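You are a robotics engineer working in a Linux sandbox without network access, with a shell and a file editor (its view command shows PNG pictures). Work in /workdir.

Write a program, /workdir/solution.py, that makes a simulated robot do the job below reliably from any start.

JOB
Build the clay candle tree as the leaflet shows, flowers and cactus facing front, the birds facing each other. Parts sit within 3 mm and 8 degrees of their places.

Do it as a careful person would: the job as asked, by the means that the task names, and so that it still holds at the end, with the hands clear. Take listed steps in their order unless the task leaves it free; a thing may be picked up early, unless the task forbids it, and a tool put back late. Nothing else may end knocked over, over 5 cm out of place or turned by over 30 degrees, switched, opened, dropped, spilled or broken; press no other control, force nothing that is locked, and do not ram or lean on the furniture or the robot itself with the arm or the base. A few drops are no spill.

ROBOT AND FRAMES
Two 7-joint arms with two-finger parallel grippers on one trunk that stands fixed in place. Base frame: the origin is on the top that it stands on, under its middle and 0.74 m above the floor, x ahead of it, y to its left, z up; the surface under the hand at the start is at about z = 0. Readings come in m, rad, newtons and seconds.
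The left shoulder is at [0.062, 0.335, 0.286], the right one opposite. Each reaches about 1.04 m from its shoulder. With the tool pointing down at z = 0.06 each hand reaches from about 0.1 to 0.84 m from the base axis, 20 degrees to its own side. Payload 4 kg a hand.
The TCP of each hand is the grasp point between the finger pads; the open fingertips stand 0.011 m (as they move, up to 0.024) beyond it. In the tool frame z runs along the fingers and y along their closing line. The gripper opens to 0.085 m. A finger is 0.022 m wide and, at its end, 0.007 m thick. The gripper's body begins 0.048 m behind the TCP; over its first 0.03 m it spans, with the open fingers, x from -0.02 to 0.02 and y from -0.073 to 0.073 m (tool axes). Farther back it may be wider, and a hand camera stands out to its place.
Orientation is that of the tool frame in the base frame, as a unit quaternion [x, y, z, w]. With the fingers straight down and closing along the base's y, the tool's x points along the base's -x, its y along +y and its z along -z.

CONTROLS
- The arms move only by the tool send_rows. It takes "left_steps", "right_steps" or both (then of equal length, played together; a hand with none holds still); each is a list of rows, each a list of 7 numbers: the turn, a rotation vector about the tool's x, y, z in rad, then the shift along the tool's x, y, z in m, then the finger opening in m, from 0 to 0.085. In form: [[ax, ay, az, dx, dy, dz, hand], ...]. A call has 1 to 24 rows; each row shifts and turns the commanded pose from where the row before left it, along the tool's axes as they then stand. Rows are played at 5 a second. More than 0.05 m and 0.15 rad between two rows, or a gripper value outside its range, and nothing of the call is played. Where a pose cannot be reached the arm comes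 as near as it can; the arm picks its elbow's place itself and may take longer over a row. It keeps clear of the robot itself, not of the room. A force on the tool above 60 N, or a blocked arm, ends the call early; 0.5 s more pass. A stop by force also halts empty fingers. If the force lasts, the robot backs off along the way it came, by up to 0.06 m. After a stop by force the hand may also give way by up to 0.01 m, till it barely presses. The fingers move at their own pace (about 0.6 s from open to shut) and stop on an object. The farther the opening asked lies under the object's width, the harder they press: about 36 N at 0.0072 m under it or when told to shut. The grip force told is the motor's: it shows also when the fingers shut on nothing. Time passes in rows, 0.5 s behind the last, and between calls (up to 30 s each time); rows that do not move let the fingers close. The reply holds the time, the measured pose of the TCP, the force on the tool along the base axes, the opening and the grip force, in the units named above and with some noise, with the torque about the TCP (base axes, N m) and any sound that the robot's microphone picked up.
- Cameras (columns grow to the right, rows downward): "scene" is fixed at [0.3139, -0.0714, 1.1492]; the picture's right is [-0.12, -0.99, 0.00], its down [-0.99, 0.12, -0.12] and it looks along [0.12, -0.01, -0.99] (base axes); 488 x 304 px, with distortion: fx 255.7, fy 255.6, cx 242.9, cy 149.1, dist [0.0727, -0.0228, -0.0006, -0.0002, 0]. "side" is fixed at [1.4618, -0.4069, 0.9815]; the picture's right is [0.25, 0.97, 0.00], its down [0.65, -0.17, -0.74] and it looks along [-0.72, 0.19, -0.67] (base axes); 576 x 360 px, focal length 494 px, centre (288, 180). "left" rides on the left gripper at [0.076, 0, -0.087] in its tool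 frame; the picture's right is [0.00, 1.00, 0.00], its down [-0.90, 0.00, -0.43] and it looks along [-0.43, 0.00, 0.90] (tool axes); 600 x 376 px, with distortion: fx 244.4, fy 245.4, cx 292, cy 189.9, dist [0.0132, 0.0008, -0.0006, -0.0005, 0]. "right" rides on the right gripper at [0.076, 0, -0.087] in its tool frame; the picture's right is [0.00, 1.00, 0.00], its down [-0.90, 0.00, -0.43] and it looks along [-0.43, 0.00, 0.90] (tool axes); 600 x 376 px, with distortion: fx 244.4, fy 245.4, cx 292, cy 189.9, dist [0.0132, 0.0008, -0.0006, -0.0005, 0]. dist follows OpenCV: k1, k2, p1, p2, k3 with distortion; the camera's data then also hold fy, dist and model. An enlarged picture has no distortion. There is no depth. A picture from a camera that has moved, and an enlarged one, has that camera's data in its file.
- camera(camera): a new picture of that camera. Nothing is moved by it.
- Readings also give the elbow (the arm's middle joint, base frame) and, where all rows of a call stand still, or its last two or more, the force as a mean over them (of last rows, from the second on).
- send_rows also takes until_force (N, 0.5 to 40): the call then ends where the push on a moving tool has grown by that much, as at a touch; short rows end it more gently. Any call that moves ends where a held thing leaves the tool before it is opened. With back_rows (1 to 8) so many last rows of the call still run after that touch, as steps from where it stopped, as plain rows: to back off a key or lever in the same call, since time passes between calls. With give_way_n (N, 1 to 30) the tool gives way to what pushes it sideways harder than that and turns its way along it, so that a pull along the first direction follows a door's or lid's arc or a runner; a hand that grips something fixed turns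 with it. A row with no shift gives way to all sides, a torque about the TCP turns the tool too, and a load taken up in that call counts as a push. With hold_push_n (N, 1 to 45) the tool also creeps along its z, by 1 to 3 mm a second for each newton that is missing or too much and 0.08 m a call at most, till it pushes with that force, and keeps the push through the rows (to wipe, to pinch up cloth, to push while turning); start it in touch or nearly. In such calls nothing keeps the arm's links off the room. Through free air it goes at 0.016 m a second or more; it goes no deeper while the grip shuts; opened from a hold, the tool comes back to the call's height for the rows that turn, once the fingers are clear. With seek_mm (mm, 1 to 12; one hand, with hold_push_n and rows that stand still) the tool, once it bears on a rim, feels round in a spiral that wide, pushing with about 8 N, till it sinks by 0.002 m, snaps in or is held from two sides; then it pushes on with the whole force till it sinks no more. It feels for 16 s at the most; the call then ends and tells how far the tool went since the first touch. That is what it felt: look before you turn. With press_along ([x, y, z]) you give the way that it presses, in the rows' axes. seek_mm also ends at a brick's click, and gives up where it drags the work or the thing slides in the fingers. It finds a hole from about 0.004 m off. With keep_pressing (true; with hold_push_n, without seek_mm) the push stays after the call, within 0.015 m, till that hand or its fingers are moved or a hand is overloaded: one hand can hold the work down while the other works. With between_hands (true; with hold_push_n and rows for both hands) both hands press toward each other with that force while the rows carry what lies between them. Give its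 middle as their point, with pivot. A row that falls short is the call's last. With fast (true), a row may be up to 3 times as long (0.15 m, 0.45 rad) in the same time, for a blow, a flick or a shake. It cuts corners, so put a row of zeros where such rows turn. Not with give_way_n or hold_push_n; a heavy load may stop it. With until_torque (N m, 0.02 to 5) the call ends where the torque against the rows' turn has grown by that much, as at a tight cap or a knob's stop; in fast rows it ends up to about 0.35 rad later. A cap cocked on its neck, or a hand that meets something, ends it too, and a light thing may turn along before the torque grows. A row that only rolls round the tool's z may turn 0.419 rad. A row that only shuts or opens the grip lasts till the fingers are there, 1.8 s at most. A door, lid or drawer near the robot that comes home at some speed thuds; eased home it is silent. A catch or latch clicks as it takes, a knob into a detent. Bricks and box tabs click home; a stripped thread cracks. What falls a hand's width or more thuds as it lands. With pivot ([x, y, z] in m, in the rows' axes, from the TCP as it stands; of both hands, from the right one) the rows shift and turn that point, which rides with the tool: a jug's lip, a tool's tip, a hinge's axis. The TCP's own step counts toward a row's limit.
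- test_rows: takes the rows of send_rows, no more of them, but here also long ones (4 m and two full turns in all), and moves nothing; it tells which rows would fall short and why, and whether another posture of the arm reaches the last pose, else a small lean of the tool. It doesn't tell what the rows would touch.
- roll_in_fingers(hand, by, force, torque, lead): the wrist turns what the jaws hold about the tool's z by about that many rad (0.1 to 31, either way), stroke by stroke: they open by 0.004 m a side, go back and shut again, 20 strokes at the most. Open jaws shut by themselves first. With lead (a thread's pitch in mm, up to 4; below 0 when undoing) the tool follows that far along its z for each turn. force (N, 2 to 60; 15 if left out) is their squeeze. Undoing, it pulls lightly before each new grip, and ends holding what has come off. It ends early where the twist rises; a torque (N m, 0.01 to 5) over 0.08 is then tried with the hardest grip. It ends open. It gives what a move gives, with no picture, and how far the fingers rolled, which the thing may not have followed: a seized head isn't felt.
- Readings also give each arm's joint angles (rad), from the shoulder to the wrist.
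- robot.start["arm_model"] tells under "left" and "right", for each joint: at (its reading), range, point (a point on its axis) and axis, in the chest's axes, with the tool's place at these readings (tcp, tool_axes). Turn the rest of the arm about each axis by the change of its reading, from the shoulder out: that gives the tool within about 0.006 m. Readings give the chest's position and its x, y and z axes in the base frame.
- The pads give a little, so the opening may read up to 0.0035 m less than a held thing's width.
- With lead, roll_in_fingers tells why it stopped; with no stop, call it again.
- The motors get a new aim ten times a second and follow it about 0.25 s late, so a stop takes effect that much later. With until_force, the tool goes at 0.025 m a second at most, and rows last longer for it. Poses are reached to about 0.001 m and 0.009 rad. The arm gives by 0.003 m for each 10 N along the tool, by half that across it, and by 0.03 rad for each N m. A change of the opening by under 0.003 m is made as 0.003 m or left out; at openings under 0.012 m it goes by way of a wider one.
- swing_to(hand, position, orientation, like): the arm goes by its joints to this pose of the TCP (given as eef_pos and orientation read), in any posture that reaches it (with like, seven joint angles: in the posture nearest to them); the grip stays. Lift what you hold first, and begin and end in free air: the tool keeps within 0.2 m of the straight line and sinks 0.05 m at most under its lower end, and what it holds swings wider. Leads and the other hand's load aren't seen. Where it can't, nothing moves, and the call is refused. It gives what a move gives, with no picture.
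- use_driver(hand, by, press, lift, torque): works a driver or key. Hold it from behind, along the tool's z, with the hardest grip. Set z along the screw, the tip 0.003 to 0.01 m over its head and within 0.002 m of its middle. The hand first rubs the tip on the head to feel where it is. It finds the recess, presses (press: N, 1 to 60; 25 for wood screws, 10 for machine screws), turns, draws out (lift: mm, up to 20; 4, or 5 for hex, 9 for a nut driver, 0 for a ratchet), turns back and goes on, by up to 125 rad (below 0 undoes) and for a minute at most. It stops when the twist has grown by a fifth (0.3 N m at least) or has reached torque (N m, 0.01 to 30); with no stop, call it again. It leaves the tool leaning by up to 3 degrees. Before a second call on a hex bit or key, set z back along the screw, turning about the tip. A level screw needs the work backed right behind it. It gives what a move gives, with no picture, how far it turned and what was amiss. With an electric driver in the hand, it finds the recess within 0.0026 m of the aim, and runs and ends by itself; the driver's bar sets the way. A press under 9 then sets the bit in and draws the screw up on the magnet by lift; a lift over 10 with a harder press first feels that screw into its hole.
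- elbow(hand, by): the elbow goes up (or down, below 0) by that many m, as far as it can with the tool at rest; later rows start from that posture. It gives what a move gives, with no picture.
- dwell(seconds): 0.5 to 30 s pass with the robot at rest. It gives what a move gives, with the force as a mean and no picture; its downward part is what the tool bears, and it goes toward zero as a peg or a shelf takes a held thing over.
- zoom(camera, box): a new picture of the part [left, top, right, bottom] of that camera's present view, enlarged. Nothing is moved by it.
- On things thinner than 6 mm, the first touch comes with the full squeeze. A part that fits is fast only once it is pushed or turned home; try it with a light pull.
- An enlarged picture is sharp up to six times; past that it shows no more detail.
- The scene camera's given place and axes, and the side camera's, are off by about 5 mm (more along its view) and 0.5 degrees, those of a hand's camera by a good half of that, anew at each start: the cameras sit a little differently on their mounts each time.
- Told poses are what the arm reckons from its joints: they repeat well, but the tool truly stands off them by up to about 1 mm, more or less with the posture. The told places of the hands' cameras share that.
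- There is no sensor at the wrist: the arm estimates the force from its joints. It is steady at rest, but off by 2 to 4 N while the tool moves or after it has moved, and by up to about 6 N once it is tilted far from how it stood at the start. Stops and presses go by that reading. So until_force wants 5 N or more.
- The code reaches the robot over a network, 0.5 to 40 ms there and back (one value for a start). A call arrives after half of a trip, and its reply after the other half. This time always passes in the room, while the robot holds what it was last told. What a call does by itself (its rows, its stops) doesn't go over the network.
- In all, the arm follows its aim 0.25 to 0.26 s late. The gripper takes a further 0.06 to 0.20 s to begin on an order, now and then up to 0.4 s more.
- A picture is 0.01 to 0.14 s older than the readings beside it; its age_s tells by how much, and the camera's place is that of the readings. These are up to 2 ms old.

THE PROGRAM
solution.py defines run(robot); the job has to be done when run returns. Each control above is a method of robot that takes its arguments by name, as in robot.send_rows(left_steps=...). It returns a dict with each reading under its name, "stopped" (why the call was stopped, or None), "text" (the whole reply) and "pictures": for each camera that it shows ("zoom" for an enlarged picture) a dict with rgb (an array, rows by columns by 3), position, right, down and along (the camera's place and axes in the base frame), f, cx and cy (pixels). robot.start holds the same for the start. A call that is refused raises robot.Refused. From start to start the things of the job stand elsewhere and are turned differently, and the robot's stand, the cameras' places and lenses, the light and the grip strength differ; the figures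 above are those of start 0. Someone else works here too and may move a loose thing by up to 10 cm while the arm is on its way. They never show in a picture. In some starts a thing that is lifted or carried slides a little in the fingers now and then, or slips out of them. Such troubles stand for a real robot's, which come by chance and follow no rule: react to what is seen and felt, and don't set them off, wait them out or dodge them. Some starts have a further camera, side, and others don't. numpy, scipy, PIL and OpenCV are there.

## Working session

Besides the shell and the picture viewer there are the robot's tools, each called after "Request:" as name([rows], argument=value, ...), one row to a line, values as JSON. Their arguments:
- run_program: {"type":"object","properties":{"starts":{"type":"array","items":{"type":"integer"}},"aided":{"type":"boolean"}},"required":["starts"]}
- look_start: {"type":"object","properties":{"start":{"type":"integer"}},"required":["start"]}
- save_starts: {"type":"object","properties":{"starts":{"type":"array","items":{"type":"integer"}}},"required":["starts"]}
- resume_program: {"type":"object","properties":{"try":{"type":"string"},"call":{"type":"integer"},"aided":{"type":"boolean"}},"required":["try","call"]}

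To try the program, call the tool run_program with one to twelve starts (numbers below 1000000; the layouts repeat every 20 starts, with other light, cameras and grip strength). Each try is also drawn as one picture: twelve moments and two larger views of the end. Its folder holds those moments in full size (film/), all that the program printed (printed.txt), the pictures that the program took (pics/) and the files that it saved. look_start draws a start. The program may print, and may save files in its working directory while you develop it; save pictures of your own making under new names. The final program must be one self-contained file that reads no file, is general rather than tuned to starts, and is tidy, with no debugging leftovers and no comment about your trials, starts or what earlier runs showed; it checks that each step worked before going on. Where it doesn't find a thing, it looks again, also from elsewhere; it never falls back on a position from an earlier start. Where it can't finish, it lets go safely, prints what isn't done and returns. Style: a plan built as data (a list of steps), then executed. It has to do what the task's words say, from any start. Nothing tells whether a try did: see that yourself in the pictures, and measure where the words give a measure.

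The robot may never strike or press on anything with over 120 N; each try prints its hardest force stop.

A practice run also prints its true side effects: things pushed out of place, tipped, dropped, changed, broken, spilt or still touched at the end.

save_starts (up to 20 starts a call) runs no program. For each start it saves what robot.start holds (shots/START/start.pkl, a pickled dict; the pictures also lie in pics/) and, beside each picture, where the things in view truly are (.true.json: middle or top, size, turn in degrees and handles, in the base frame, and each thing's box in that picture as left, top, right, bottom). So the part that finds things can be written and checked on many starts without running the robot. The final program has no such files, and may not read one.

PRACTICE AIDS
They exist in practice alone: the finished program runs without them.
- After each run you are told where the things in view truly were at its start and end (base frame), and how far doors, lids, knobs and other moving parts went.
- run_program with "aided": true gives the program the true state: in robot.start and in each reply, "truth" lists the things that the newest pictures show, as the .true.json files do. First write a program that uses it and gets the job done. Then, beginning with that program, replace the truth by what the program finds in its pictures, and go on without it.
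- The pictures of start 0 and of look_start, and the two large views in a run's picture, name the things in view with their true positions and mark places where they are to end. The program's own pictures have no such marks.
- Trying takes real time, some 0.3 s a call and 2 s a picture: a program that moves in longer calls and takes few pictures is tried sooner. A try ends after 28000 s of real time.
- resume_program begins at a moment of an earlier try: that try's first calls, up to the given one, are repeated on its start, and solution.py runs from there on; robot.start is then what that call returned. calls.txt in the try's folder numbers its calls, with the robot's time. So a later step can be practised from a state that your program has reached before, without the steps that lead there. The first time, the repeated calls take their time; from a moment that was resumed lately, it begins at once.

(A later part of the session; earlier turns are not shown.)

```bash
cd /workdir; cat src/30_view.py src/40_measure.py
```

```text
# ---------------------------------------------------------------- pictures

class View:
    """A pinhole picture; frame holds the camera's right, down and along axes and its place.

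    `grey` is how the table top comes out in it, and `robot` the robot's solids at the time.
    """

    def __init__(self, frame, focal, centre, size, rgb=None, grey=None, robot=()):
        self.frame, self.focal, self.centre = frame, focal, np.array(centre, float)
        self.size, self.rgb, self.grey, self.robot = np.array(size), rgb, grey, list(robot)

    @property
    def eye(self):
        return self.frame[:3, 3]

    @classmethod
    def of(cls, picture, grey=None, robot=()):
        rgb, focal = np.ascontiguousarray(picture["rgb"]), picture["f"]
        centre = picture["cx"], picture["cy"]
        if picture.get("dist") is not None:
            lens = np.array([[focal, 0, centre[0]], [0, picture.get("fy", focal), centre[1]], UP])
            ideal = np.array([[focal, 0, centre[0]], [0, focal, centre[1]], UP])
            rgb = cv2.undistort(rgb, lens, np.array(picture["dist"], float), None, ideal)
        return cls(told_frame(picture), focal, centre, rgb.shape[1::-1], rgb.astype(np.float32), grey, robot)

    def local(self, points):
        return (points - self.eye) @ self.frame[:3, :3]

    def project(self, points):
        local = self.local(points)
        return local[..., :2] / np.maximum(local[..., 2:], 1e-3) * self.focal + self.centre

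    def rays(self, pixels):
        """Directions through pixels, scaled to unit depth."""
        flat = (pixels - self.centre) / self.focal
        return flat @ self.frame[:3, :2].T + self.frame[:3, 2]

    def on_level(self, pixels, height):
        rays = self.rays(pixels)
        return self.eye + rays * (height - self.eye[2]) / np.minimum(rays[..., 2:], -1e-3)

    def shows(self, pixels, margin=0):
        return ((pixels > margin) & (pixels < self.size - margin)).all(-1)

    def sample(self, pixels, image=None):
        """Colours, or the values of another image, at a two-dimensional array of pixels."""
        return cv2.remap(self.rgb if image is None else image, (pixels - 0.5).astype(np.float32), None,
                         cv2.INTER_LINEAR, borderMode=cv2.BORDER_REPLICATE)

    def look_up(self, image, points):
        """The values of an image of this view's size where it shows the points."""
        x, y = np.moveaxis(np.clip(self.project(points), 0, self.size - 1).astype(int), -1, 0)
        return image[y, x]

    def blank(self):
        """The picture's border, and what is left empty once its distortion is taken out."""
        empty = np.pad(~self.rgb.any(2), 1, constant_values=True).astype(np.uint8)
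        return cv2.dilate(empty, np.ones((5, 5)))[1:-1, 1:-1] > 0

    def moved(self, mount):
        return View(self.frame @ mount, self.focal, self.centre, self.size, self.rgb, self.grey, self.robot)

    def window(self, points, pixels, whole=False):
        """A slightly rolled virtual view of about so many pixels around the points.

        It is cut to the picture unless `whole` is asked for, and None if they are out of sight.
        """
        seen = self.project(points)
        low, high = np.maximum(seen.min(0) - 3, 0), np.minimum(seen.max(0) + 3, self.size)
        if (high - low < 4).any() or (whole and self.local(points)[:, 2].min() < 0.02):
            return None
        if whole:
            low, high = seen.min(0) - 3, seen.max(0) + 3
        roll = yawed(0.2)
        corners = (grid(*zip(low, high)) - self.centre) @ roll[:2, :2]
        scale = min(1.5, np.sqrt(pixels / np.prod(np.ptp(corners, axis=0))))
        size = np.ceil(np.ptp(corners, axis=0) * scale).astype(int)
        return View(self.frame @ roll, self.focal * scale, -corners.min(0) * scale, size)


def told_frame(picture):
    axes = np.stack([picture["right"], picture["down"], picture["along"]], 1)
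    return pose(picture["position"], Rotation.from_matrix(axes).as_matrix())


def pixel_grid(view):
    return np.dstack(np.meshgrid(*map(np.arange, view.size))) + 0.5


def corners_of(solids):
    _, _, centres, axes, tapers = map(np.array, zip(*solids))
    cubes = CUBE * (1 + np.abs(tapers)[:, None, None] * (1, 1, 0))
    return (centres[:, None] + cubes @ axes.transpose(0, 2, 1)).reshape(-1, 3)


def render(view, solids):
    """The depth and the number of the nearest solid (or -1) at each pixel."""
    width, height = view.size
    depth, which = np.full((height, width), np.inf), np.full((height, width), -1)
    xs, ys = ((np.arange(n) + 0.5 - c) / view.focal for n, c in zip(view.size, view.centre))
    corners = corners_of(solids).reshape(-1, 8, 3)
    pixels, ahead = view.project(corners), view.local(corners)[..., 2].max(1) > 0
    lows = np.clip(pixels.min(1), 0, view.size).astype(int)
    highs = np.clip(pixels.max(1) + 1, 0, view.size).astype(int)
    for number in np.flatnonzero((highs > lows).all(1) & ahead):
        solid, (x0, y0), (x1, y1) = solids[number], lows[number], highs[number]
        shrink = np.linalg.inv(solid.axes)
        rays = [a * xs[x0:x1] + (b * ys[y0:y1, None] + c)
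                for a, b, c in shrink @ view.frame[:3, :3]]
        with np.errstate(invalid="ignore", divide="ignore"):
            hit = first_hit(solid, shrink @ (view.eye - solid.centre), *rays)
        patch = np.s_[y0:y1, x0:x1]
        nearer = (hit > 0) & (hit < depth[patch])
        depth[patch][nearer], which[patch][nearer] = hit[nearer], number
    return depth, which


def covered(view, solids, above=-np.inf):
    """The pixels that the solids cover or nearly cover, where they are higher than `above`."""
    small = View(view.frame, view.focal / 2, view.centre / 2, view.size // 2)
    depth, which = render(small, solids)
    heights = small.eye[2] + small.rays(pixel_grid(small))[..., 2] * np.minimum(depth, 9)
    size = 2 * int(0.012 * small.focal + 1) + 1
    mask = cv2.dilate(((which >= 0) & (heights > above)).astype(np.uint8), np.ones((size, size)))
    return cv2.resize(mask, tuple(view.size), interpolation=cv2.INTER_NEAREST) > 0


Outline = namedtuple("Outline", "points normals inner outer solid length")


def outline(view, solids, others=(), pixels=50000):
    """The visible colour edges of the solids, with the colours on their two sides."""
    window = view.window(corners_of(solids), pixels)
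    if window is None:
        return None
    every = list(solids) + list(others) + view.robot
    depth, which = render(window, every)
    colours = np.array([solid.colour for solid in every] + [UNKNOWN])[which]
    own = (which >= 0) & (which < len(solids))
    regions = np.where(own, colours, np.where(colours == UNKNOWN, UNKNOWN, colours + 16))
    padded = np.pad(regions, 1, mode="edge"), np.pad(depth, 1, mode="edge")
    found = []
    for dx, dy in ((1, 0), (-1, 0), (0, 1), (0, -1)):
        region, beyond = (np.roll(a, (-dy, -dx), (0, 1))[1:-1, 1:-1] for a in padded)
        mirrored = (region == UNKNOWN) & (beyond < depth + 0.04)  # the pads reflect what they hold
        rows, columns = np.nonzero(own & (region % 16 != colours) & (depth < beyond) & ~mirrored)
        found.append(np.stack([columns + 0.5 + dx / 2, rows + 0.5 + dy / 2, columns, rows,
                               region[rows, columns] % 16], 1))
    found = np.concatenate(found)
    columns, rows, outer = found[:, 2:].astype(int).T
    inner, normals = colours[rows, columns], np.zeros((len(found), 2))
    for colour in np.unique(inner):
        soft = cv2.GaussianBlur((regions == colour).astype(np.float32), (0, 0), 1.3)
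        mine = inner == colour
        normals[mine] = -np.stack([g[rows[mine], columns[mine]] for g in np.gradient(soft)[::-1]], 1)
    points = window.eye + window.rays(found[:, :2]) * depth[rows, columns, None]
    keep = (np.linalg.norm(normals, axis=1) > 0.12) & view.shows(view.project(points), 4)
    keep &= ~((inner == WHITE) & (outer == UNKNOWN))
    if keep.sum() < 8:
        return None
    length = keep.sum() * view.focal / window.focal
    keep = np.flatnonzero(keep)[::keep.sum() // 700 + 1]
    normals = unit(normals[keep]) @ window.frame[:3, :2].T @ view.frame[:3, :2]
    return Outline(points[keep], normals, inner[keep], outer[keep], which[rows, columns][keep], length)


HUES = {BLUE: (222, 22), GREEN: (138, 36), YELLOW: (46, 13), ORANGE: (17, 11), RED: (0, 10),
        PINK: (328, 18)}


def ramp(values, low, high):
    return np.clip((values - low) / (high - low), 0, 1)


def colour_shares(rgb, grey, shadows=False):
    """How much each pixel looks like each colour; grey is how the table top comes out.

    With `shadows`, the hues count in dark places too, and what is all but black may be any colour.
    """
    hue, strength, value = np.moveaxis(cv2.cvtColor((rgb / grey).astype(np.float32),
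                                                    cv2.COLOR_RGB2HSV), -1, 0)
    vivid = ramp(strength, 0.22, 0.42) * ramp(value * strength, 0.05, 0.12)
    shares = np.zeros(hue.shape + (UNKNOWN + 1,), np.float32)
    tinted = ramp(strength, 0.15, 0.35) * ramp(value * strength, 0.02, 0.05) if shadows else vivid
    for colour, (middle, width) in HUES.items():
        shares[..., colour] = tinted * ramp(np.abs(wrap(hue - middle, 360)), width + 5, width - 3)
    if shadows:
        shares[..., :WHITE] = np.maximum(shares[..., :WHITE], 0.7 * ramp(value, 0.25, 0.12)[..., None])
    shares[..., BLACK] = (1 - vivid) * ramp(value, 0.7, 0.4)
    shares[..., WHITE] = (1 - vivid) * ramp(value, 0.4, 0.7)
    shares[..., SHADE] = np.clip(1 - value / 1.5, 0, 1)
    shares[..., LIGHT] = (1 - vivid) * ramp(value, 0.95, 1.2)
    return shares


def find_edges(view, edges, pixels, reach, band):
    """How far along its normal each expected edge lies in the picture, and how plain it is.

    An edge is a sharp change with the right colours in bands on its two sides (all in pixels).
    """
    steps = np.arange(-2 * (reach + band) - 2, 2 * (reach + band) + 3) / 2
    rgb = view.sample(pixels[:, None] + steps[:, None] * edges.normals[:, None])
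    rows = np.arange(len(pixels))
    beside_black = (edges.inner == BLACK) | (edges.outer == BLACK)
    shares = np.where(beside_black[:, None, None], colour_shares(rgb, view.grey),
                      colour_shares(rgb, view.grey, shadows=True))
    inside = shares[rows, :, edges.inner] - shares[rows, :, edges.outer]
    brightness = np.log(rgb.sum(2) + 30)
    inside = np.where((edges.inner == SHADE)[:, None], -2 * brightness, inside)
    inside = np.where((edges.outer == SHADE)[:, None], 2 * brightness, inside)
    fall = np.float32([[1] * 2 * band + [0] + [-1] * 2 * band]) / (2 * band)
    contrast = np.clip(cv2.filter2D(inside.astype(np.float32), -1, fall), 0, 1)
    tone = np.sqrt(rgb / view.grey)
    sharpness = np.linalg.norm(np.roll(tone, 2, 1) - np.roll(tone, -2, 1), axis=2)
    nearness = (np.abs(steps) <= reach) * (1 - 0.35 * (steps / reach) ** 2)
    best = (contrast * sharpness / (sharpness + 0.3) * nearness).argmax(1)
    change = np.linalg.norm(np.roll(rgb, 1, 1) - np.roll(rgb, -1, 1), axis=2)
    around = np.clip(best[:, None] + np.arange(-4, 5), 1, len(steps) - 2)
    change = change[rows[:, None], around]
    peak = np.maximum(change - 0.6 * change.max(1, keepdims=True), 0) + 1e-6
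    plain = ramp(contrast[rows, best], 0.1, 0.45) * ramp(sharpness[rows, best], 0.04, 0.14)
    return (peak * steps[around]).sum(1) / peak.sum(1), plain


# ---------------------------------------------------------------- measuring

def freedom(frame, shifts, turns):
    """Rows of (shift, turn) in the base frame: likely errors (mm, degrees) along frame's axes."""
    rows = np.diag(np.r_[np.multiply(shifts, MM), np.multiply(turns, DEG)])
    return (rows @ np.kron(np.eye(2), frame[:3, :3].T))[rows.any(1)]


def on_table(shift, turn):
    return freedom(np.eye(4), (shift, shift, 0), (0, 0, turn))


def nudged(frame, twist):
    return pose(frame[:3, 3] + twist[:3], pose(turn=twist[3:])[:3, :3] @ frame[:3, :3])


Fit = namedtuple("Fit", "pose agreement doubt mount")


def refine(views, solids, guess, free, others=(), reaches=(4, 2, 1), mount_free=np.zeros((0, 6))):
    """Moves a part from `guess` till its outline lies on the edges in the views.

    `free` says how the part may be off, and `mount_free` how the camera may be. Edges are
    sought within each of `reaches` (mm) in turn. The result tells what share of the outline
    agrees with the pictures and the covariance of the part's shift and turn.
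    """
    count = len(free)
    state = np.zeros(count + len(mount_free) + 1)

    def standing():
        mount = nudged(np.eye(4), state[count:-1] @ mount_free)
        return nudged(guess, state[:count] @ free), mount

    for reach in reaches:
        frame, mount = standing()
        drawn = [(view, outline(view.moved(mount), turned(solids, frame), others)) for view in views]
        drawn = [(view, edges, apply(inverse(frame), edges.points)) for view, edges in drawn if edges]
        for _ in range(3):
            frame, mount = standing()
            normal, pull, agreeing = np.eye(len(state)), -state, np.full(2, (0, 1e-9))
            for view, edges, points in drawn:
                view, points = view.moved(mount), apply(frame, points)
                local = view.local(points)
                scale = view.focal / np.median(local[:, 2]) * MM
                span = max(2, int(reach * scale))
                offset, plain = find_edges(view, edges, view.project(points), span, int(2.5 + 0.4 * scale))
                slope = np.c_[edges.normals, -(edges.normals * local[:, :2]).sum(1) / local[:, 2]]
                slope *= view.focal / local[:, 2:]
                in_base = slope @ view.frame[:3, :3].T
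                by_part = np.c_[in_base, np.cross(points - frame[:3, 3], in_base)] @ free.T
                by_mount = -np.c_[slope, np.cross(local, slope)] @ mount_free.T
                noise = np.hypot(0.5, 0.15 * scale)
                rows = np.c_[by_part, by_mount, np.full(len(points), noise)]
                offset = offset - state[-1] * noise
                weight = plain / (1 + (offset / (span / 3 + 0.3)) ** 2)
                weight *= min(edges.length / 15, 50) / len(points) / noise ** 2
                normal += (rows * weight[:, None]).T @ rows
                pull += rows.T @ (weight * offset)
                close = (plain > 0.3) & (np.abs(offset) < np.hypot(1, 0.5 * scale))
                agreeing += np.multiply(edges.length, (close.mean(), 1))
            state += np.linalg.solve(normal, pull)
    frame, mount = standing()
    doubt = free.T @ np.linalg.inv(normal)[:count, :count] @ free
    return Fit(frame, agreeing[0] / agreeing[1], doubt, mount)


Match = namedtuple("Match", "score visible pose")


def likeness(view, shares, kind, frame, reach):
    """How well a part covers its colours in the picture, once slid by up to `reach` to suit.

    The UNKNOWN share marks the pixels that tell nothing.
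    """
    solids = turned(kind.solids, frame)
    window = view.window(corners_of(solids), 900 + len(kind.points) // 2, whole=True)
    if window is None:
        return Match(0, 0, frame)
    colours = np.array([solid.colour for solid in solids] + [UNKNOWN])[render(window, solids)[1]]
    vivid, body = colours < WHITE, colours != UNKNOWN
    around = (cv2.dilate(body.astype(np.uint8), np.ones((7, 7))) > 0) & ~body
    if not vivid.any():
        return Match(0, 0, frame)
    slides = grid(*[np.linspace(-reach, reach, 9)] * 2, [0])
    middle = apply(frame, kind.marks.mean(0))
    moves = view.project(middle + slides) - view.project(middle)

    def shares_at(mask, channel):
        pixels = view.project(window.eye + window.rays(np.argwhere(mask)[:, ::-1] + 0.5))
        x, y = np.clip(pixels + moves[:, None], 0, view.size - 1).astype(int).transpose(2, 0, 1)
        return shares[y, x, channel].sum(1)

    expected = vivid.sum() - shares_at(vivid, UNKNOWN)
    agreeing = shares_at(vivid, colours[vivid])
    spilt = sum(shares_at(around, colour) for colour in np.unique(colours[vivid]))
    scores = agreeing / (np.maximum(expected, 0.6 * vivid.sum()) + spilt)
    white = colours == WHITE
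    if white.sum() > vivid.sum():
        intruding = shares_at(white, kind.colour) / vivid.sum()
        light = shares_at(white, LIGHT) / (white.sum() - shares_at(white, UNKNOWN) + 1)
        scores = scores * ramp(light, 0, 0.4) + 0.1 - 0.5 * intruding
    best = (scores - 0.2 * np.linalg.norm(slides, axis=1)).argmax()
    return Match(scores[best], expected[len(slides) // 2] / vivid.sum(), shifted(frame, slides[best]))


def patches(view, shares, colour):
    """The middle pixels of the patches of a colour that are large enough to be part of a part."""
    _, _, sizes, middles = cv2.connectedComponentsWithStats((shares[..., colour] > 0.4).astype(np.uint8))
    middles = middles[1:] + 0.5
    depth = view.local(view.on_level(middles, 0.02))[:, 2]
    return middles[sizes[1:, cv2.CC_STAT_AREA] * (depth / view.focal) ** 2 > (6 * MM) ** 2]


def guesses(view, middles, kind, rest):
    """Poses of a part resting like `rest` that would put its marks on these patches."""
    marks = apply(rest, kind.marks)
    spots = view.on_level(middles, marks[0, 2])
    if len(marks) == 2:
        span = marks[1] - marks[0]
        turns = [(a, np.arctan2(*(b - a)[1::-1]) - np.arctan2(span[1], span[0]))
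                 for a, b in itertools.permutations(spots, 2)
                 if abs(np.linalg.norm(b - a) - np.linalg.norm(span)) < 0.008]
    else:
        count = 16 if lean_of(rest) > 0.1 else {FOOT: 1, BIRD: 16}.get(kind, 8 * (kind.symmetry == 2))
        turns = itertools.product(spots, np.arange(max(count, 1)) * np.pi / 8)
    return [shifted(yawed(turn) @ rest, spot - apply(yawed(turn), marks[0])) for spot, turn in turns]


def keyed_turn(views, kind, frame):
    """Turns a part whose outline is round till its dark keys lie on dark spots of the views."""
    frames = [frame @ yawed(turn) for turn in np.arange(-np.pi, np.pi, 2 * DEG) / kind.symmetry]
    keys = np.array([apply(candidate, kind.keys) for candidate in frames])
    return frames[sum(view.sample(view.project(keys)).sum((1, 2)) for view in views).argmin()]


def grain_of(view, blur):
    """The direction of the edges in a picture, as doubled angles; of length 1 where they are plain."""
    tone = cv2.GaussianBlur(np.sqrt(view.rgb / view.grey).astype(np.float32), (0, 0), blur)
    down, right = np.gradient(tone * blur, axis=(0, 1))
    xx, yy, xy = ((a * b).sum(2) for a, b in ((right, right), (down, down), (right, down)))
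    return np.dstack([xx - yy, 2 * xy]) / (xx + yy + 0.015 ** 2)[..., None]


def slide_between(before, now, solids, centre, free):
    """How a part has moved before a hand's camera: the twist about `centre` that carries its
    edges in one view onto those in the other, and how alike they then are.

    The solids stand as in `before`, and `free` is searched two rows at a time.
    """
    now = View(before.frame, now.focal, now.centre, now.size, now.rgb, now.grey)
    depth, which = render(before, solids + before.robot)
    own = (which >= 0) & (which < len(solids))
    scale = before.focal / np.median(depth[own]) * MM
    rim = np.ones((int(scale) + 3,) * 2)
    depth = cv2.erode(np.where(own, depth, 9), rim)
    usable = (depth < 9) & ~before.blank() & (cv2.dilate(np.uint8(which >= len(solids)), rim) == 0)
    state = np.zeros(len(free))
    for blur, reach in ((0.5, 3), (0.25, 0.8), (0.15, 0.25)):
        old, new = (grain_of(view, max(blur * scale, 1)) for view in (before, now))
        rows, columns = np.nonzero(usable & (np.linalg.norm(old, axis=2) > 0.6))
        rows, columns = (numbers[::len(rows) // 1500 + 1] for numbers in (rows, columns))
        if len(rows) < 20:
            return state @ free, 0
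        points = before.eye + before.rays(np.c_[columns, rows] + 0.5) * depth[rows, columns, None]
        for pair in range(0, len(free), 2):
            states = state + grid(*[np.linspace(-reach, reach, 25 if pair == 0 else 11)] * 2) @ np.eye(len(free))[pair:pair + 2]
            twists = (states @ free)[:, None]
            found = now.sample(now.project(points + twists[..., :3] + np.cross(twists[..., 3:], points - centre)), new)
            likeness = (found * old[rows, columns]).sum((1, 2)) / (old[rows, columns] ** 2).sum()
            best = (likeness - 0.02 * np.abs(states).sum(1)).argmax()
            state = states[best]
    return state @ free, likeness[best]
```

```bash
cd /workdir; cat src/50_arm.py src/60_world.py src/70_paths.py
```

```text
# ---------------------------------------------------------------- the arms

FOLDED = np.array([(0, 0.05, 0, 1.4, 0, 1.7, 0), (0, -0.3, 0, 1.55, 0, 1.85, 0)])


class Arm:
    """One arm: its kinematics, its camera's mount, and its state as last read."""

    def __init__(self, side, start):
        model = start["arm_model"][side]
        chest = pose(start["chest position"], np.transpose(start["chest axes"]))
        self.side, self.at, self.limits = side, np.array(model["at"]), np.array(model["range"])
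        self.pivots = apply(chest, model["point"])
        self.axes = unit(np.array(model["axis"]) @ chest[:3, :3].T)
        self.foot = self.pivots[0] * (1, 1, 0)
        self.read(start)
        self.first_tool = self.aim = self.tool  # rows go on from the aim, not from where the tool got to
        self.mount = inverse(self.tool) @ told_frame(start["pictures"][side])
        self.asked = min(self.opening, 0.085)
        self.looks = []
        self.load = self.in_hand = self.width = None

    def read(self, reply):
        turn = Rotation.from_quat(reply[self.side + "_orientation"]).as_matrix()
        self.tool = pose(reply[self.side + "_eef_pos"], turn)
        self.joints = np.array(reply[self.side + "_joint angles"])
        self.opening = reply[self.side + "_grip_width"]
        self.force = np.array(reply[self.side + "_contact_force"])

    def chain(self, postures):
        """The tool poses, and the joints' pivots and axes, for rows of joint angles."""
        frames = np.tile(np.eye(4), (len(postures), 1, 1))
        pivots, axes = [], []
        for pivot, axis, angles in zip(self.pivots, self.axes, (postures - self.at).T):
            pivots.append(frames[:, :3, :3] @ pivot + frames[:, :3, 3])
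            axes.append(frames[:, :3, :3] @ axis)
            frames[:, :3, :3] = frames[:, :3, :3] @ Rotation.from_rotvec(np.outer(angles, axis)).as_matrix()
            frames[:, :3, 3] = pivots[-1] - frames[:, :3, :3] @ pivot
        return frames @ self.first_tool, np.stack(pivots, 1), np.stack(axes, 1)

    def tool_at(self, posture):
        return self.chain(posture[None])[0][0]

    def solve(self, tools, seeds, margin=0.1):
        """Postures near `seeds`, with the same third joint, for tool poses; NaN where none is."""
        tools = np.array(tools)
        postures = np.array(np.broadcast_to(seeds, (len(tools), 7)))
        for step in range(16):
            now, pivots, axes = self.chain(postures)
            turn = turn_vector(tools[:, :3, :3] @ now[:, :3, :3].transpose(0, 2, 1))
            if step < 2:
                postures[:, 6] += (turn * axes[:, 6]).sum(1)
                continue
            error = np.c_[tools[:, :3, 3] - now[:, :3, 3], 0.3 * turn]
            slopes = np.concatenate([np.cross(axes, now[:, None, :3, 3] - pivots), 0.3 * axes], 2)
            slopes[:, 2] = 0
            square = slopes.transpose(0, 2, 1) @ slopes + 1e-4 * np.eye(6)
            change = (slopes @ np.linalg.solve(square, error[..., None]))[..., 0]
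            postures += change / np.maximum(1, 2 * np.abs(change).max(1, keepdims=True))
        postures = wrap(postures)
        good = (np.linalg.norm(error, axis=1) < MM) & (self.slack(postures) > margin)
        return np.where(good[:, None] & (postures[:, 3:4] > 0.3), postures, np.nan)

    def reach(self, tools, elbow=0.0):
        """Elbow-up postures for tool poses, with the third joint at `elbow`."""
        tools = np.array(tools)
        wrists = tools[:, :3, 3] - 0.31 * tools[:, :3, 2] - self.foot
        seeds = np.tile([0, 0.4, elbow, 1.5, 0, 1.2, 0], (len(tools), 1))
        seeds[:, 0] = np.arctan2(wrists[:, 1], wrists[:, 0]) * self.axes[0, 2]
        return self.solve(tools, seeds)

    def slack(self, postures):
        return np.minimum(postures - self.limits[:, 0], self.limits[:, 1] - postures).min(-1)

    def column(self):
        return turned(lathe(UNKNOWN, [(0, 50), (190, 50), (230, 68), (330, 68), (350, 40)]),
                      pose(self.foot))

    def links(self):
        """The moving links as they stand, without the hand."""
        shoulder, elbow, wrist, flange = self.chain(self.joints[None])[1][0, [1, 3, 5, 6]] / MM
        return (cone(UNKNOWN, shoulder, elbow, 62, 62) + ball(UNKNOWN, elbow, 75)
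                + cone(UNKNOWN, elbow, wrist, 60, 52) + ball(UNKNOWN, wrist, 65)
                + cone(UNKNOWN, wrist, flange, 52, 44))

    def hand(self):
        return turned(hand_solids(self.opening / MM), self.tool)

    def solids(self):
        return self.column() + self.links() + self.hand()

    def cloud(self):
        """Points on the hand and its load, in the tool frame."""
        points = hand_points(5 * round(self.opening / MM / 5), 8)
        return points if self.load is None else np.r_[points, apply(self.in_hand, self.load.kind.points[::3])]


# ---------------------------------------------------------------- what stands where

LEAST_SCORE, SURE_SCORE, GOOD_WORTH, FULL_WORTH = 0.55, 0.72, 0.5, 0.6
BLIND = np.eye(UNKNOWN + 1)[UNKNOWN]
SMALL_KINDS = [kind for kind in KIT if kind not in (FOOT, LONG_BOUGH, SHORT_BOUGH)]
Sighting = namedtuple("Sighting", "kind match worth")


class Part:
    """A part that has been found: `worth` rates its best sighting, `base` is what it is built on."""

    def __init__(self, kind, frame, worth):
        self.kind, self.pose, self.worth = kind, frame, worth
        self.base = self.step = None

    def solids(self):
        return turned(self.kind.solids, self.pose)

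    def points(self):
        return apply(self.pose, self.kind.points)

    def middle(self):
        return apply(self.pose, UP * self.kind.height / 2)


class World:
    """The table (its y points to the wall), the leaflet and the parts, as far as seen."""

    CELL, HALF = 0.008, 170

    def __init__(self, arms):
        self.arms, self.parts, self.fallen = arms, [], set()
        self.table = self.leaflet = None
        self.unexplored = 0.25  # up to this height there may be things that are not known yet
        side = (np.arange(2 * self.HALF) - self.HALF) * self.CELL
        self.ground = grid(side, side, [0])
        self.votes, self.whites = np.zeros((len(self.ground), 3)), []

    def robot(self):
        return MAST + [solid for arm in self.arms for solid in arm.solids()]

    def around(self, *left_out):
        """The leaflet and all parts but these and the held ones, as solids."""
        left_out += tuple(arm.load for arm in self.arms)
        leaflet = [] if self.leaflet is None else turned(LEAFLET, self.leaflet)
        return leaflet + [s for part in self.parts if part not in left_out for s in part.solids()]

    def over_table(self, points, margin=0.0):
        return (np.abs(apply(inverse(self.table), points)[..., :2]) < TABLE_SIZE / 2 - margin).all(-1)

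    def table_colour(self, view):
        """The colour of the table top in this view, or None if too little of it shows."""
        spots = view.on_level(pixel_grid(view), 0)
        known = (self.over_table(spots, 0.03) if self.table is not None else
                 (np.abs(spots - self.arms[0].foot * (1, 0, 0))[..., :2] < (0.08, 0.33)).all(-1))
        known &= ~covered(view, view.robot + self.around())
        return np.median(view.rgb[known], 0) if known.sum() > 300 else None

    def find_furniture(self, view):
        """Adds a wide view to what is known of the table and the leaflet."""
        relative = view.rgb / view.grey
        value = relative.mean(2)
        tint = np.ptp(relative, axis=2) / (value + 0.05)
        told = ~covered(view, view.robot) & ~view.blank()
        top = ramp(tint, 0.16, 0.08) * ramp(value, 1.35, 1.2) * ramp(value, 0.4, 0.55)
        floor = ramp(relative[..., 0] / (relative[..., 2] + 0.01), 1.17, 1.27) * (value > 0.6)
        white = ramp(value, 1.15, 1.3) * ramp(tint, 0.3, 0.2)
        near = np.linalg.norm(self.ground - view.eye, axis=1) < 2.5 * view.eye[2]
        self.votes += view.look_up(np.dstack([top * told, floor * told, told]), self.ground) * near[:, None]
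        self.whites.append((view, (2 * white - 1) * told))
        self.fit_table()
        self.fit_leaflet()

    def fit_table(self):
        """The table is the grey oblong under both arms, with floor to be seen before it."""
        side = 2 * self.HALF
        seen = (self.votes[:, :2] / (self.votes[:, 2:] + 0.3)).astype(np.float32)
        feet, best = np.array([arm.foot for arm in self.arms]), -np.inf
        size = np.rint(TABLE_SIZE / self.CELL).astype(int)
        for angle in np.arange(0, np.pi, DEG / 2):
            turn = yawed(angle)[:2, :2]
            warp = np.c_[turn[::-1], self.HALF - turn[::-1].sum(1) * self.HALF]
            top, floor = cv2.split(cv2.warpAffine(seen.reshape(side, side, 2), warp, (side, side),
                                                  flags=cv2.INTER_LINEAR | cv2.WARP_INVERSE_MAP))
            sums = (cv2.boxFilter(top - 4 * floor, -1, size, normalize=False)
                    + 2 * cv2.boxFilter(floor, -1, size + 12, normalize=False))
            across = feet[:, :2] @ turn
            low, high = across.max(0) - TABLE_SIZE / 2, across.min(0) + TABLE_SIZE / 2
            (x0, y0), (x1, y1) = (np.array([low, high]) / self.CELL + self.HALF).astype(int)
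            sums = sums[y0:y1 + 1, x0:x1 + 1]
            if sums.size and sums.max() > best:
                best, (y, x) = sums.max(), np.unravel_index(sums.argmax(), sums.shape)
                centre = (np.array([x + x0, y + y0, self.HALF]) - self.HALF) * self.CELL
                self.table = yawed(angle) @ pose(centre)
        x, y, _ = apply(inverse(self.table), self.ground).T
        beside = (np.abs(x) < TABLE_SIZE[0] / 2) & (np.abs(np.abs(y) - TABLE_SIZE[1] / 2 - 0.08) < 0.08)
        if seen[beside, 1] @ np.sign(y[beside]) > 0:
            self.table = self.table @ yawed(np.pi)

    def fit_leaflet(self):
        """The leaflet is the white board before the wall that faces the table's front."""
        width, length = LEAFLET_SIZE * MM
        sheet = grid(np.linspace(-0.48, 0.48, 12) * width, np.linspace(0.02, 0.98, 9) * length, [0])
        rim = grid(np.linspace(-0.56, 0.56, 14) * width, np.linspace(-0.1, 0.4, 6) * length, [0])
        rim = rim[(np.abs(rim[:, 0]) > width / 2) | (rim[:, 1] < -0.01)]
        x, y, z = apply(LEAFLET_FACE, np.r_[sheet, rim]).T
        signs = np.r_[np.ones(len(sheet)), -2 * np.ones(len(rim))]

        def best_of(places):
            cos, sin = np.cos(places[:, 2:]), np.sin(places[:, 2:])
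            spots = apply(self.table, np.stack(np.broadcast_arrays(
                places[:, :1] + cos * x - sin * y, places[:, 1:2] + sin * x + cos * y, z), -1))
            return places[sum(view.look_up(white, spots) @ signs for view, white in self.whites).argmax()]

        place = best_of(grid(np.arange(-25, 26) * 0.02, np.arange(12) * 0.02, np.arange(-3, 4) * 8 * DEG))
        place = best_of(place + grid(*[np.arange(-5, 6)] * 3) * (0.004, 0.004, 1.5 * DEG))
        self.leaflet = self.table @ pose((*place[:2], 0), UP * place[2])

    def loose(self, kind=None):
        """The parts that are neither built in nor held."""
        held = [arm.load for arm in self.arms]
        return [part for part in self.parts
                if part.base is None and part not in held and kind in (None, part.kind)]

    def complete(self):
        return not KIT - Counter(part.kind for part in self.parts if part.worth > GOOD_WORTH)

    def forget(self, part):
        self.parts = [other for other in self.parts if other is not part]

    def lose(self, arm):
        self.fallen.add(arm.load.kind)
        self.forget(arm.load)
        arm.load = None

    def move(self, part, frame):
        change = frame @ inverse(part.pose)
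        for borne in self.parts:
            if borne.base is part and borne is not part:
                self.move(borne, change @ borne.pose)
        part.pose = frame

    def table_shares(self, view, hidden, grain):
        """The colours on the table, but for where solids hide it or pixels are over `grain` wide."""
        shares = colour_shares(view.rgb, view.grey)
        spots = view.on_level(pixel_grid(view), 0)
        far = np.linalg.norm(spots - view.eye, axis=2) > min(2.2 * view.eye[2], grain * view.focal)
        shares[far | view.blank() | ~self.over_table(spots, 0.004)] = BLIND
        shares[covered(view, view.robot, LOOSE_HEIGHT) | covered(view, hidden)] = BLIND
        return shares

    def unexplained(self, view):
        """Where this view shows colours that belong to no well-known part."""
        shares = self.table_shares(view, self.around(*[p for p in self.parts if p.worth <= GOOD_WORTH]), 6 * MM)
        return view.on_level(np.concatenate([patches(view, shares, colour) for colour in HUES]), 0.025)

    def notice(self, view):
        """Brings the loose parts up to date with a view."""
        shares = self.table_shares(view, self.around(*self.loose()), 2.6 * MM)

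        def sighting(kind, frame, reach):
            match = likeness(view, shares, kind, frame, reach)
            grain = np.linalg.norm(frame[:3, 3] - view.eye) / view.focal / MM
            return Sighting(kind, match, min(match.score * match.visible ** 0.5 - 0.12 * grain, FULL_WORTH))

        def account_for(part):
            shares[covered(view, part.solids())] = BLIND

        doubtful = {}
        for part in sorted(self.loose(), key=lambda p: -len(p.kind.points)):
            seen = sighting(part.kind, part.pose, 0.008)
            if seen.match.score < SURE_SCORE and seen.match.visible > 0.6:
                doubtful[part] = seen
                continue
            if seen.worth >= part.worth and seen.match.visible > 0.6:
                part.pose, part.worth = seen.match.pose, seen.worth
            account_for(part)
        for kinds in ([FOOT], [LONG_BOUGH], [SHORT_BOUGH], SMALL_KINDS):
            middles = {colour: patches(view, shares, colour) for colour in {kind.colour for kind in kinds}}
            found = [sighting(kind, frame, 0.02 if kind is FOOT else 0.006) for kind in kinds
                     for rest in (kind.rests if False and kind in self.fallen else [np.eye(4)])
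                     for frame in guesses(view, middles[kind.colour], kind, rest)]
            for seen in sorted(found, key=lambda s: -s.match.score):
                if seen.match.score > LEAST_SCORE and seen.match.visible > 0.6:
                    seen = sighting(seen.kind, seen.match.pose, 0.002)
                    if seen.match.score > LEAST_SCORE and seen.match.visible > 0.6 and self.admits(seen):
                        account_for(self.enter(seen, doubtful))
        self.parts = [part for part in self.parts if part not in doubtful
                      or doubtful[part].match.score > 0.3 or doubtful[part].match.visible < 0.8]

    def admits(self, seen):
        """Whether the place of a sighting is not taken by a larger part that is well known."""
        larger = [part.points() for part in self.parts
                  if part.worth > GOOD_WORTH and len(part.kind.points) > 1.6 * len(seen.kind.points)
                  and part.kind not in SMALL_KINDS]
        return all(np.linalg.norm(points - seen.match.pose[:3, 3], axis=1).min() > 0.007 for points in larger)

    def enter(self, seen, doubtful):
        """Takes a sighting for a new part, or for the one that was known in about that place."""
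        new = Part(seen.kind, seen.match.pose, seen.worth)
        for old in self.loose():
            same = old.kind is new.kind
            if np.linalg.norm(old.middle() - new.middle()) < (1 if same and KIT[new.kind] == 1 else 0.02):
                gone = old in doubtful and doubtful.pop(old).match.score < seen.match.score - 0.15
                if gone or new.worth >= old.worth:
                    old.kind, old.pose, old.worth = new.kind, new.pose, new.worth
                return old
        self.parts.append(new)
        return new


# ---------------------------------------------------------------- finding ways

MAST_POINTS, LEAFLET_POINTS = surface_points(MAST, 6 * MM), surface_points(LEAFLET, 6 * MM)
TRAVEL_ROOM, LINK_ROOM, FINGER_ROOM = 0.022, 0.012, 2.5 * MM
ELBOWS = (0, 0.6, -0.6, 1.1, -1.1)

# Balls that enclose an arm's links: between which two joints, how far along, and the radius.
LINK_BALLS = np.array([(1, 3, share, 0.058) for share in np.linspace(0.42, 0.88, 5)]
                      + [(3, 5, 0, 0.072), (5, 6, 0, 0.06), (5, 6, 0.3, 0.05), (5, 6, 0.55, 0.043)]
                      + [(3, 5, share, 0.055) for share in np.linspace(0.17, 0.85, 5)])
HAND_BALLS = np.array([(0, 0, -0.01), (0, 0, -0.08), (0.05, 0, -0.13)])


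def link_balls(pivots):
    start, end = (pivots[:, LINK_BALLS[:, column].astype(int)] for column in (0, 1))
    return start + (end - start) * LINK_BALLS[:, 2:3]


def effort(postures, others):
    """About how much it takes to swing between postures."""
    change = np.abs(postures - others)
    return change.max(-1) + 0.15 * change.sum(-1)


class Obstacles:
    """A cloud of points, the table and the wall, to measure the room that is left to an arm."""

    def __init__(self, world, points):
        columns = [surface_points(arm.column(), 6 * MM) for arm in world.arms]
        leaflet = apply(world.leaflet, LEAFLET_POINTS)
        self.tree = cKDTree(np.concatenate([MAST_POINTS, leaflet, *columns, *points]), balanced_tree=False)
        self.level, self.backward = world.unexplored, world.table[:3, 1]
        self.wall = world.table[:3, 3] @ self.backward + TABLE_SIZE[1] / 2 - 0.02

    @classmethod
    def of(cls, world, arm, other=True):
        """All that this arm and its load can run into, with or without the other arm."""
        others = [surface_points(second.links() + second.hand(), 10 * MM)
                  for second in world.arms if other and second is not arm]
        return cls(world, others + [part.points() for part in world.parts if part is not arm.load])

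    def room(self, points, limit):
        near = self.tree.query(points, distance_upper_bound=limit)[0]
        return np.minimum(np.minimum(near, limit), self.wall - points @ self.backward)

    def link_room(self, pivots):
        return (self.room(link_balls(pivots), 0.12) - LINK_BALLS[:, 3]).min(1)

    def rooms(self, arm, postures, cloud):
        """The room around the links, and around, beneath and behind a cloud that moves with the tool."""
        tools, pivots, _ = arm.chain(postures)
        points = cloud @ tools[:, :3, :3].transpose(0, 2, 1) + tools[:, None, :3, 3]
        upper_arm = np.linalg.norm(points[:, ::5, None] - link_balls(pivots)[:, None, :5], axis=3)
        return np.stack([self.link_room(pivots), self.room(points, 0.03).min(1),
                         points[..., 2].min(1) - self.level, upper_arm.min((1, 2)) - 0.065], 1)

    def allow(self, arm, postures):
        return (self.rooms(arm, postures, arm.cloud()) > TRAVEL_ROOM).all(1)


def route(arm, goal, obstacles):
    """Postures to swing through from where the arm stands to `goal`; none if there is no way."""
    cloud = arm.cloud()
    ends = np.array([arm.joints, goal])
    end_rooms = np.minimum(obstacles.rooms(arm, ends, cloud), TRAVEL_ROOM)
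    end_tools = arm.chain(ends)[0]

    def free(postures):
        """Near the two ends, which may be tight, less room is asked for."""
        tools = arm.chain(postures)[0]
        away = np.linalg.norm(tools[:, None, :3, 3] - end_tools[:, :3, 3], axis=2)
        asked = (end_rooms - 0.15 * np.abs(end_rooms) - MM + 0.12 * away[..., None]).min(1)
        return (obstacles.rooms(arm, postures, cloud) > np.minimum(asked, TRAVEL_ROOM)).all(1)

    def free_between(one, other):
        count = 6 + int(np.abs(other - one) @ (60, 60, 35, 45, 25, 30, 12))
        postures = np.linspace(one, other, count)[1:-1]
        return all(free(postures[start::4]).all() for start in range(4))

    between = np.linspace(*ends, 5)
    tools = arm.chain(between)[0]
    vias = [arm.solve(pose(UP * rise) @ tools, between) for rise in (0.04, 0.09, 0.16, 0.25, 0.35)]
    vias += [np.where((1, 0, 0, 0, 0, 0, 1), between, folded) for folded in FOLDED]
    vias = np.concatenate(vias)
    vias = vias[np.isfinite(vias[:, 0])]
    scattered = np.repeat(vias, 4, 0)
    scattered += np.random.default_rng(0).normal(size=scattered.shape) * (0.4, 0.3, 0.4, 0.3, 0.3, 0.3, 0.6)
    for nodes in (vias, np.r_[vias, scattered[arm.slack(scattered) > 0.1]]):
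        nodes = np.r_[ends, nodes[free(nodes)]]
        costs, passed = effort(nodes[:, None], nodes) + 0.35, set()
        for _ in range(500):
            before, path = dijkstra(costs, indices=1, return_predecessors=True)[1], [0]
            while before[path[-1]] >= 0:
                path.append(before[path[-1]])
            if len(path) == 1:
                break
            for a, b in zip(path, path[1:]):
                if (a, b) not in passed and not free_between(nodes[a], nodes[b]):
                    costs[a, b] = costs[b, a] = 0
                    break
                passed.add((a, b))
            else:
                return list(nodes[path[1:]])
    return []


def pointing_down(direction, tilt):
    """The tool's turn when it closes along `direction` and leans to its camera's side by `tilt`."""
    return yawed(direction - np.pi / 2) @ pose(turn=(0, np.pi, 0)) @ pose(turn=(0, -tilt, 0))


# The tool's pose in a part's frame. Holds with one key are the same to the part's symmetry.
Hold = namedtuple("Hold", "key tool width cost")
Way = namedtuple("Way", "arm hold tool posture")


@functools.cache
def holds_of(kind):
    holds = []
    for grip, tilt in itertools.product(kind.grips, range(-50, 51, 10)):
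        for direction in grip.directions:
            turn = pointing_down(direction * DEG, tilt * DEG)
            past_axis = (14 - 11 * abs(np.sin(tilt * DEG))) / np.cos(tilt * DEG)
            place = UP * (grip.low + 14) + turn[:3, 2] * (past_axis - fingertip(grip.width))
            key = (grip, tilt, direction % (360 // kind.symmetry) if kind.symmetry else 0)
            cost = (tilt / 22) ** 2 + 0.3 * (tilt < 0) + 0.8 * (kind.symmetry == 2 and direction % 90 > 0)
            holds.append(Hold(key, shifted(turn, place * MM), grip.width, cost))
    return holds


class Site:
    """A part in some pose, and the ways in which a hand can go straight down on it and up again."""

    def __init__(self, world, part, frame, holds, depth=0.0):
        self.frame, self.depth, self.rooms = frame, depth, {}
        own = apply(frame, part.kind.points)
        self.rise = max(depth + 0.025, np.ptp(own[:, 2]) + 0.02)
        self.points = np.concatenate([own] + [p.points() for p in world.parts if p is not part])
        self.world, self.ways = world, []
        tools = frame @ np.array([hold.tool for hold in holds])
        self.pad_level = min(apply(tool, pad_corners(hold.width))[:, 2].min()
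                             for tool, hold in zip(tools, holds))
        beneath = ((self.points[:, 2] < self.pad_level - 0.3 * MM)
                   & (np.linalg.norm(self.points[:, :2] - own[:, :2].mean(0), axis=1) < 0.06))
        self.obstacles = Obstacles(world, [self.points[~beneath]])
        for arm in [arm for arm in world.arms if arm.load is part] or world.arms:
            waiting = np.flatnonzero(tools[:, 2, 2] < -0.45)
            for elbow in ELBOWS:
                waiting = self.try_reaching(arm, holds, tools, waiting, elbow)

    def try_reaching(self, arm, holds, tools, waiting, elbow):
        """Notes the ways that work with this elbow and returns the holds that are still without."""
        if not len(waiting):
            return waiting
        low = arm.reach(tools[waiting], elbow)
        numbers, low = waiting[np.isfinite(low[:, 0])], low[np.isfinite(low[:, 0])]
        if not len(numbers):
            return waiting
        high = arm.solve(pose(UP * self.rise) @ tools[numbers], low)
        good = effort(low, high) < 1.2
        for postures in (low, np.where(good[:, None], high, low)):
            good &= self.obstacles.link_room(arm.chain(postures)[1]) > LINK_ROOM
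        self.ways += [Way(arm, holds[n], tools[n], q) for n, q in zip(numbers[good], high[good])]
        return np.setdiff1d(waiting, numbers[good])

    def room(self, way):
        """The least room that the opened hand has on its way down."""
        if id(way.hold) not in self.rooms:
            points = apply(way.tool, hand_points(way.hold.width + OPENING_PLAY, 3.5))
            room = 0.008 if points[:, 2].min() > max(self.pad_level - 2 * MM, 0.5 * MM) else 0
            for rise in np.linspace(0, self.rise, 2 + int(self.rise / 0.008)):
                if room > FINGER_ROOM:
                    room = min(room, self.obstacles.room(points + UP * rise, room).min())
            self.rooms[id(way.hold)] = room
        return self.rooms[id(way.hold)]

    def tightness(self, way):
        """How poorly a way suits for lack of room, or of a clear view on the part."""
        room = self.room(way)
        eye = apply(way.tool, way.arm.mount[:3, 3])
        sight = np.linspace(eye, self.frame[:3, 3], 16)[:10] + UP * self.depth
        hidden = self.obstacles.room(sight, 0.007).min() < 0.007
        return np.inf if room <= FINGER_ROOM else (max(0.0065 - room, 0) / 0.002) ** 2 + 3 * hidden


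def strain(way):
    """How poorly a way suits: a hand that leans, and joints near their ends."""
    return way.hold.cost / 2 + 3 * max(0.35 - way.arm.slack(way.posture), 0)


def best_ways(*sites):
    """One way for each site in turn, all with the same arm and hold; or None."""
    options = [(0.0, ())]
    for site in sites:
        alike = {}
        for way in site.ways:
            alike.setdefault((way.arm, way.hold.key), []).append((way, strain(way)))
        options = [(cost + extra + 0.4 * effort(ways[-1].posture if ways else way.arm.joints, way.posture),
                    ways + (way,))
                   for cost, ways in options
                   for way, extra in (alike.get((ways[0].arm, ways[0].hold.key), []) if ways
                                      else itertools.chain(*alike.values()))]
    least, best = np.inf, None
    for cost, ways in sorted(options, key=lambda option: option[0]):
        for site, way in zip(sites[::-1], ways[::-1]):
            cost += site.tightness(way) if cost < least else 0
        if cost < least:
            least, best = cost, ways
    return best
```

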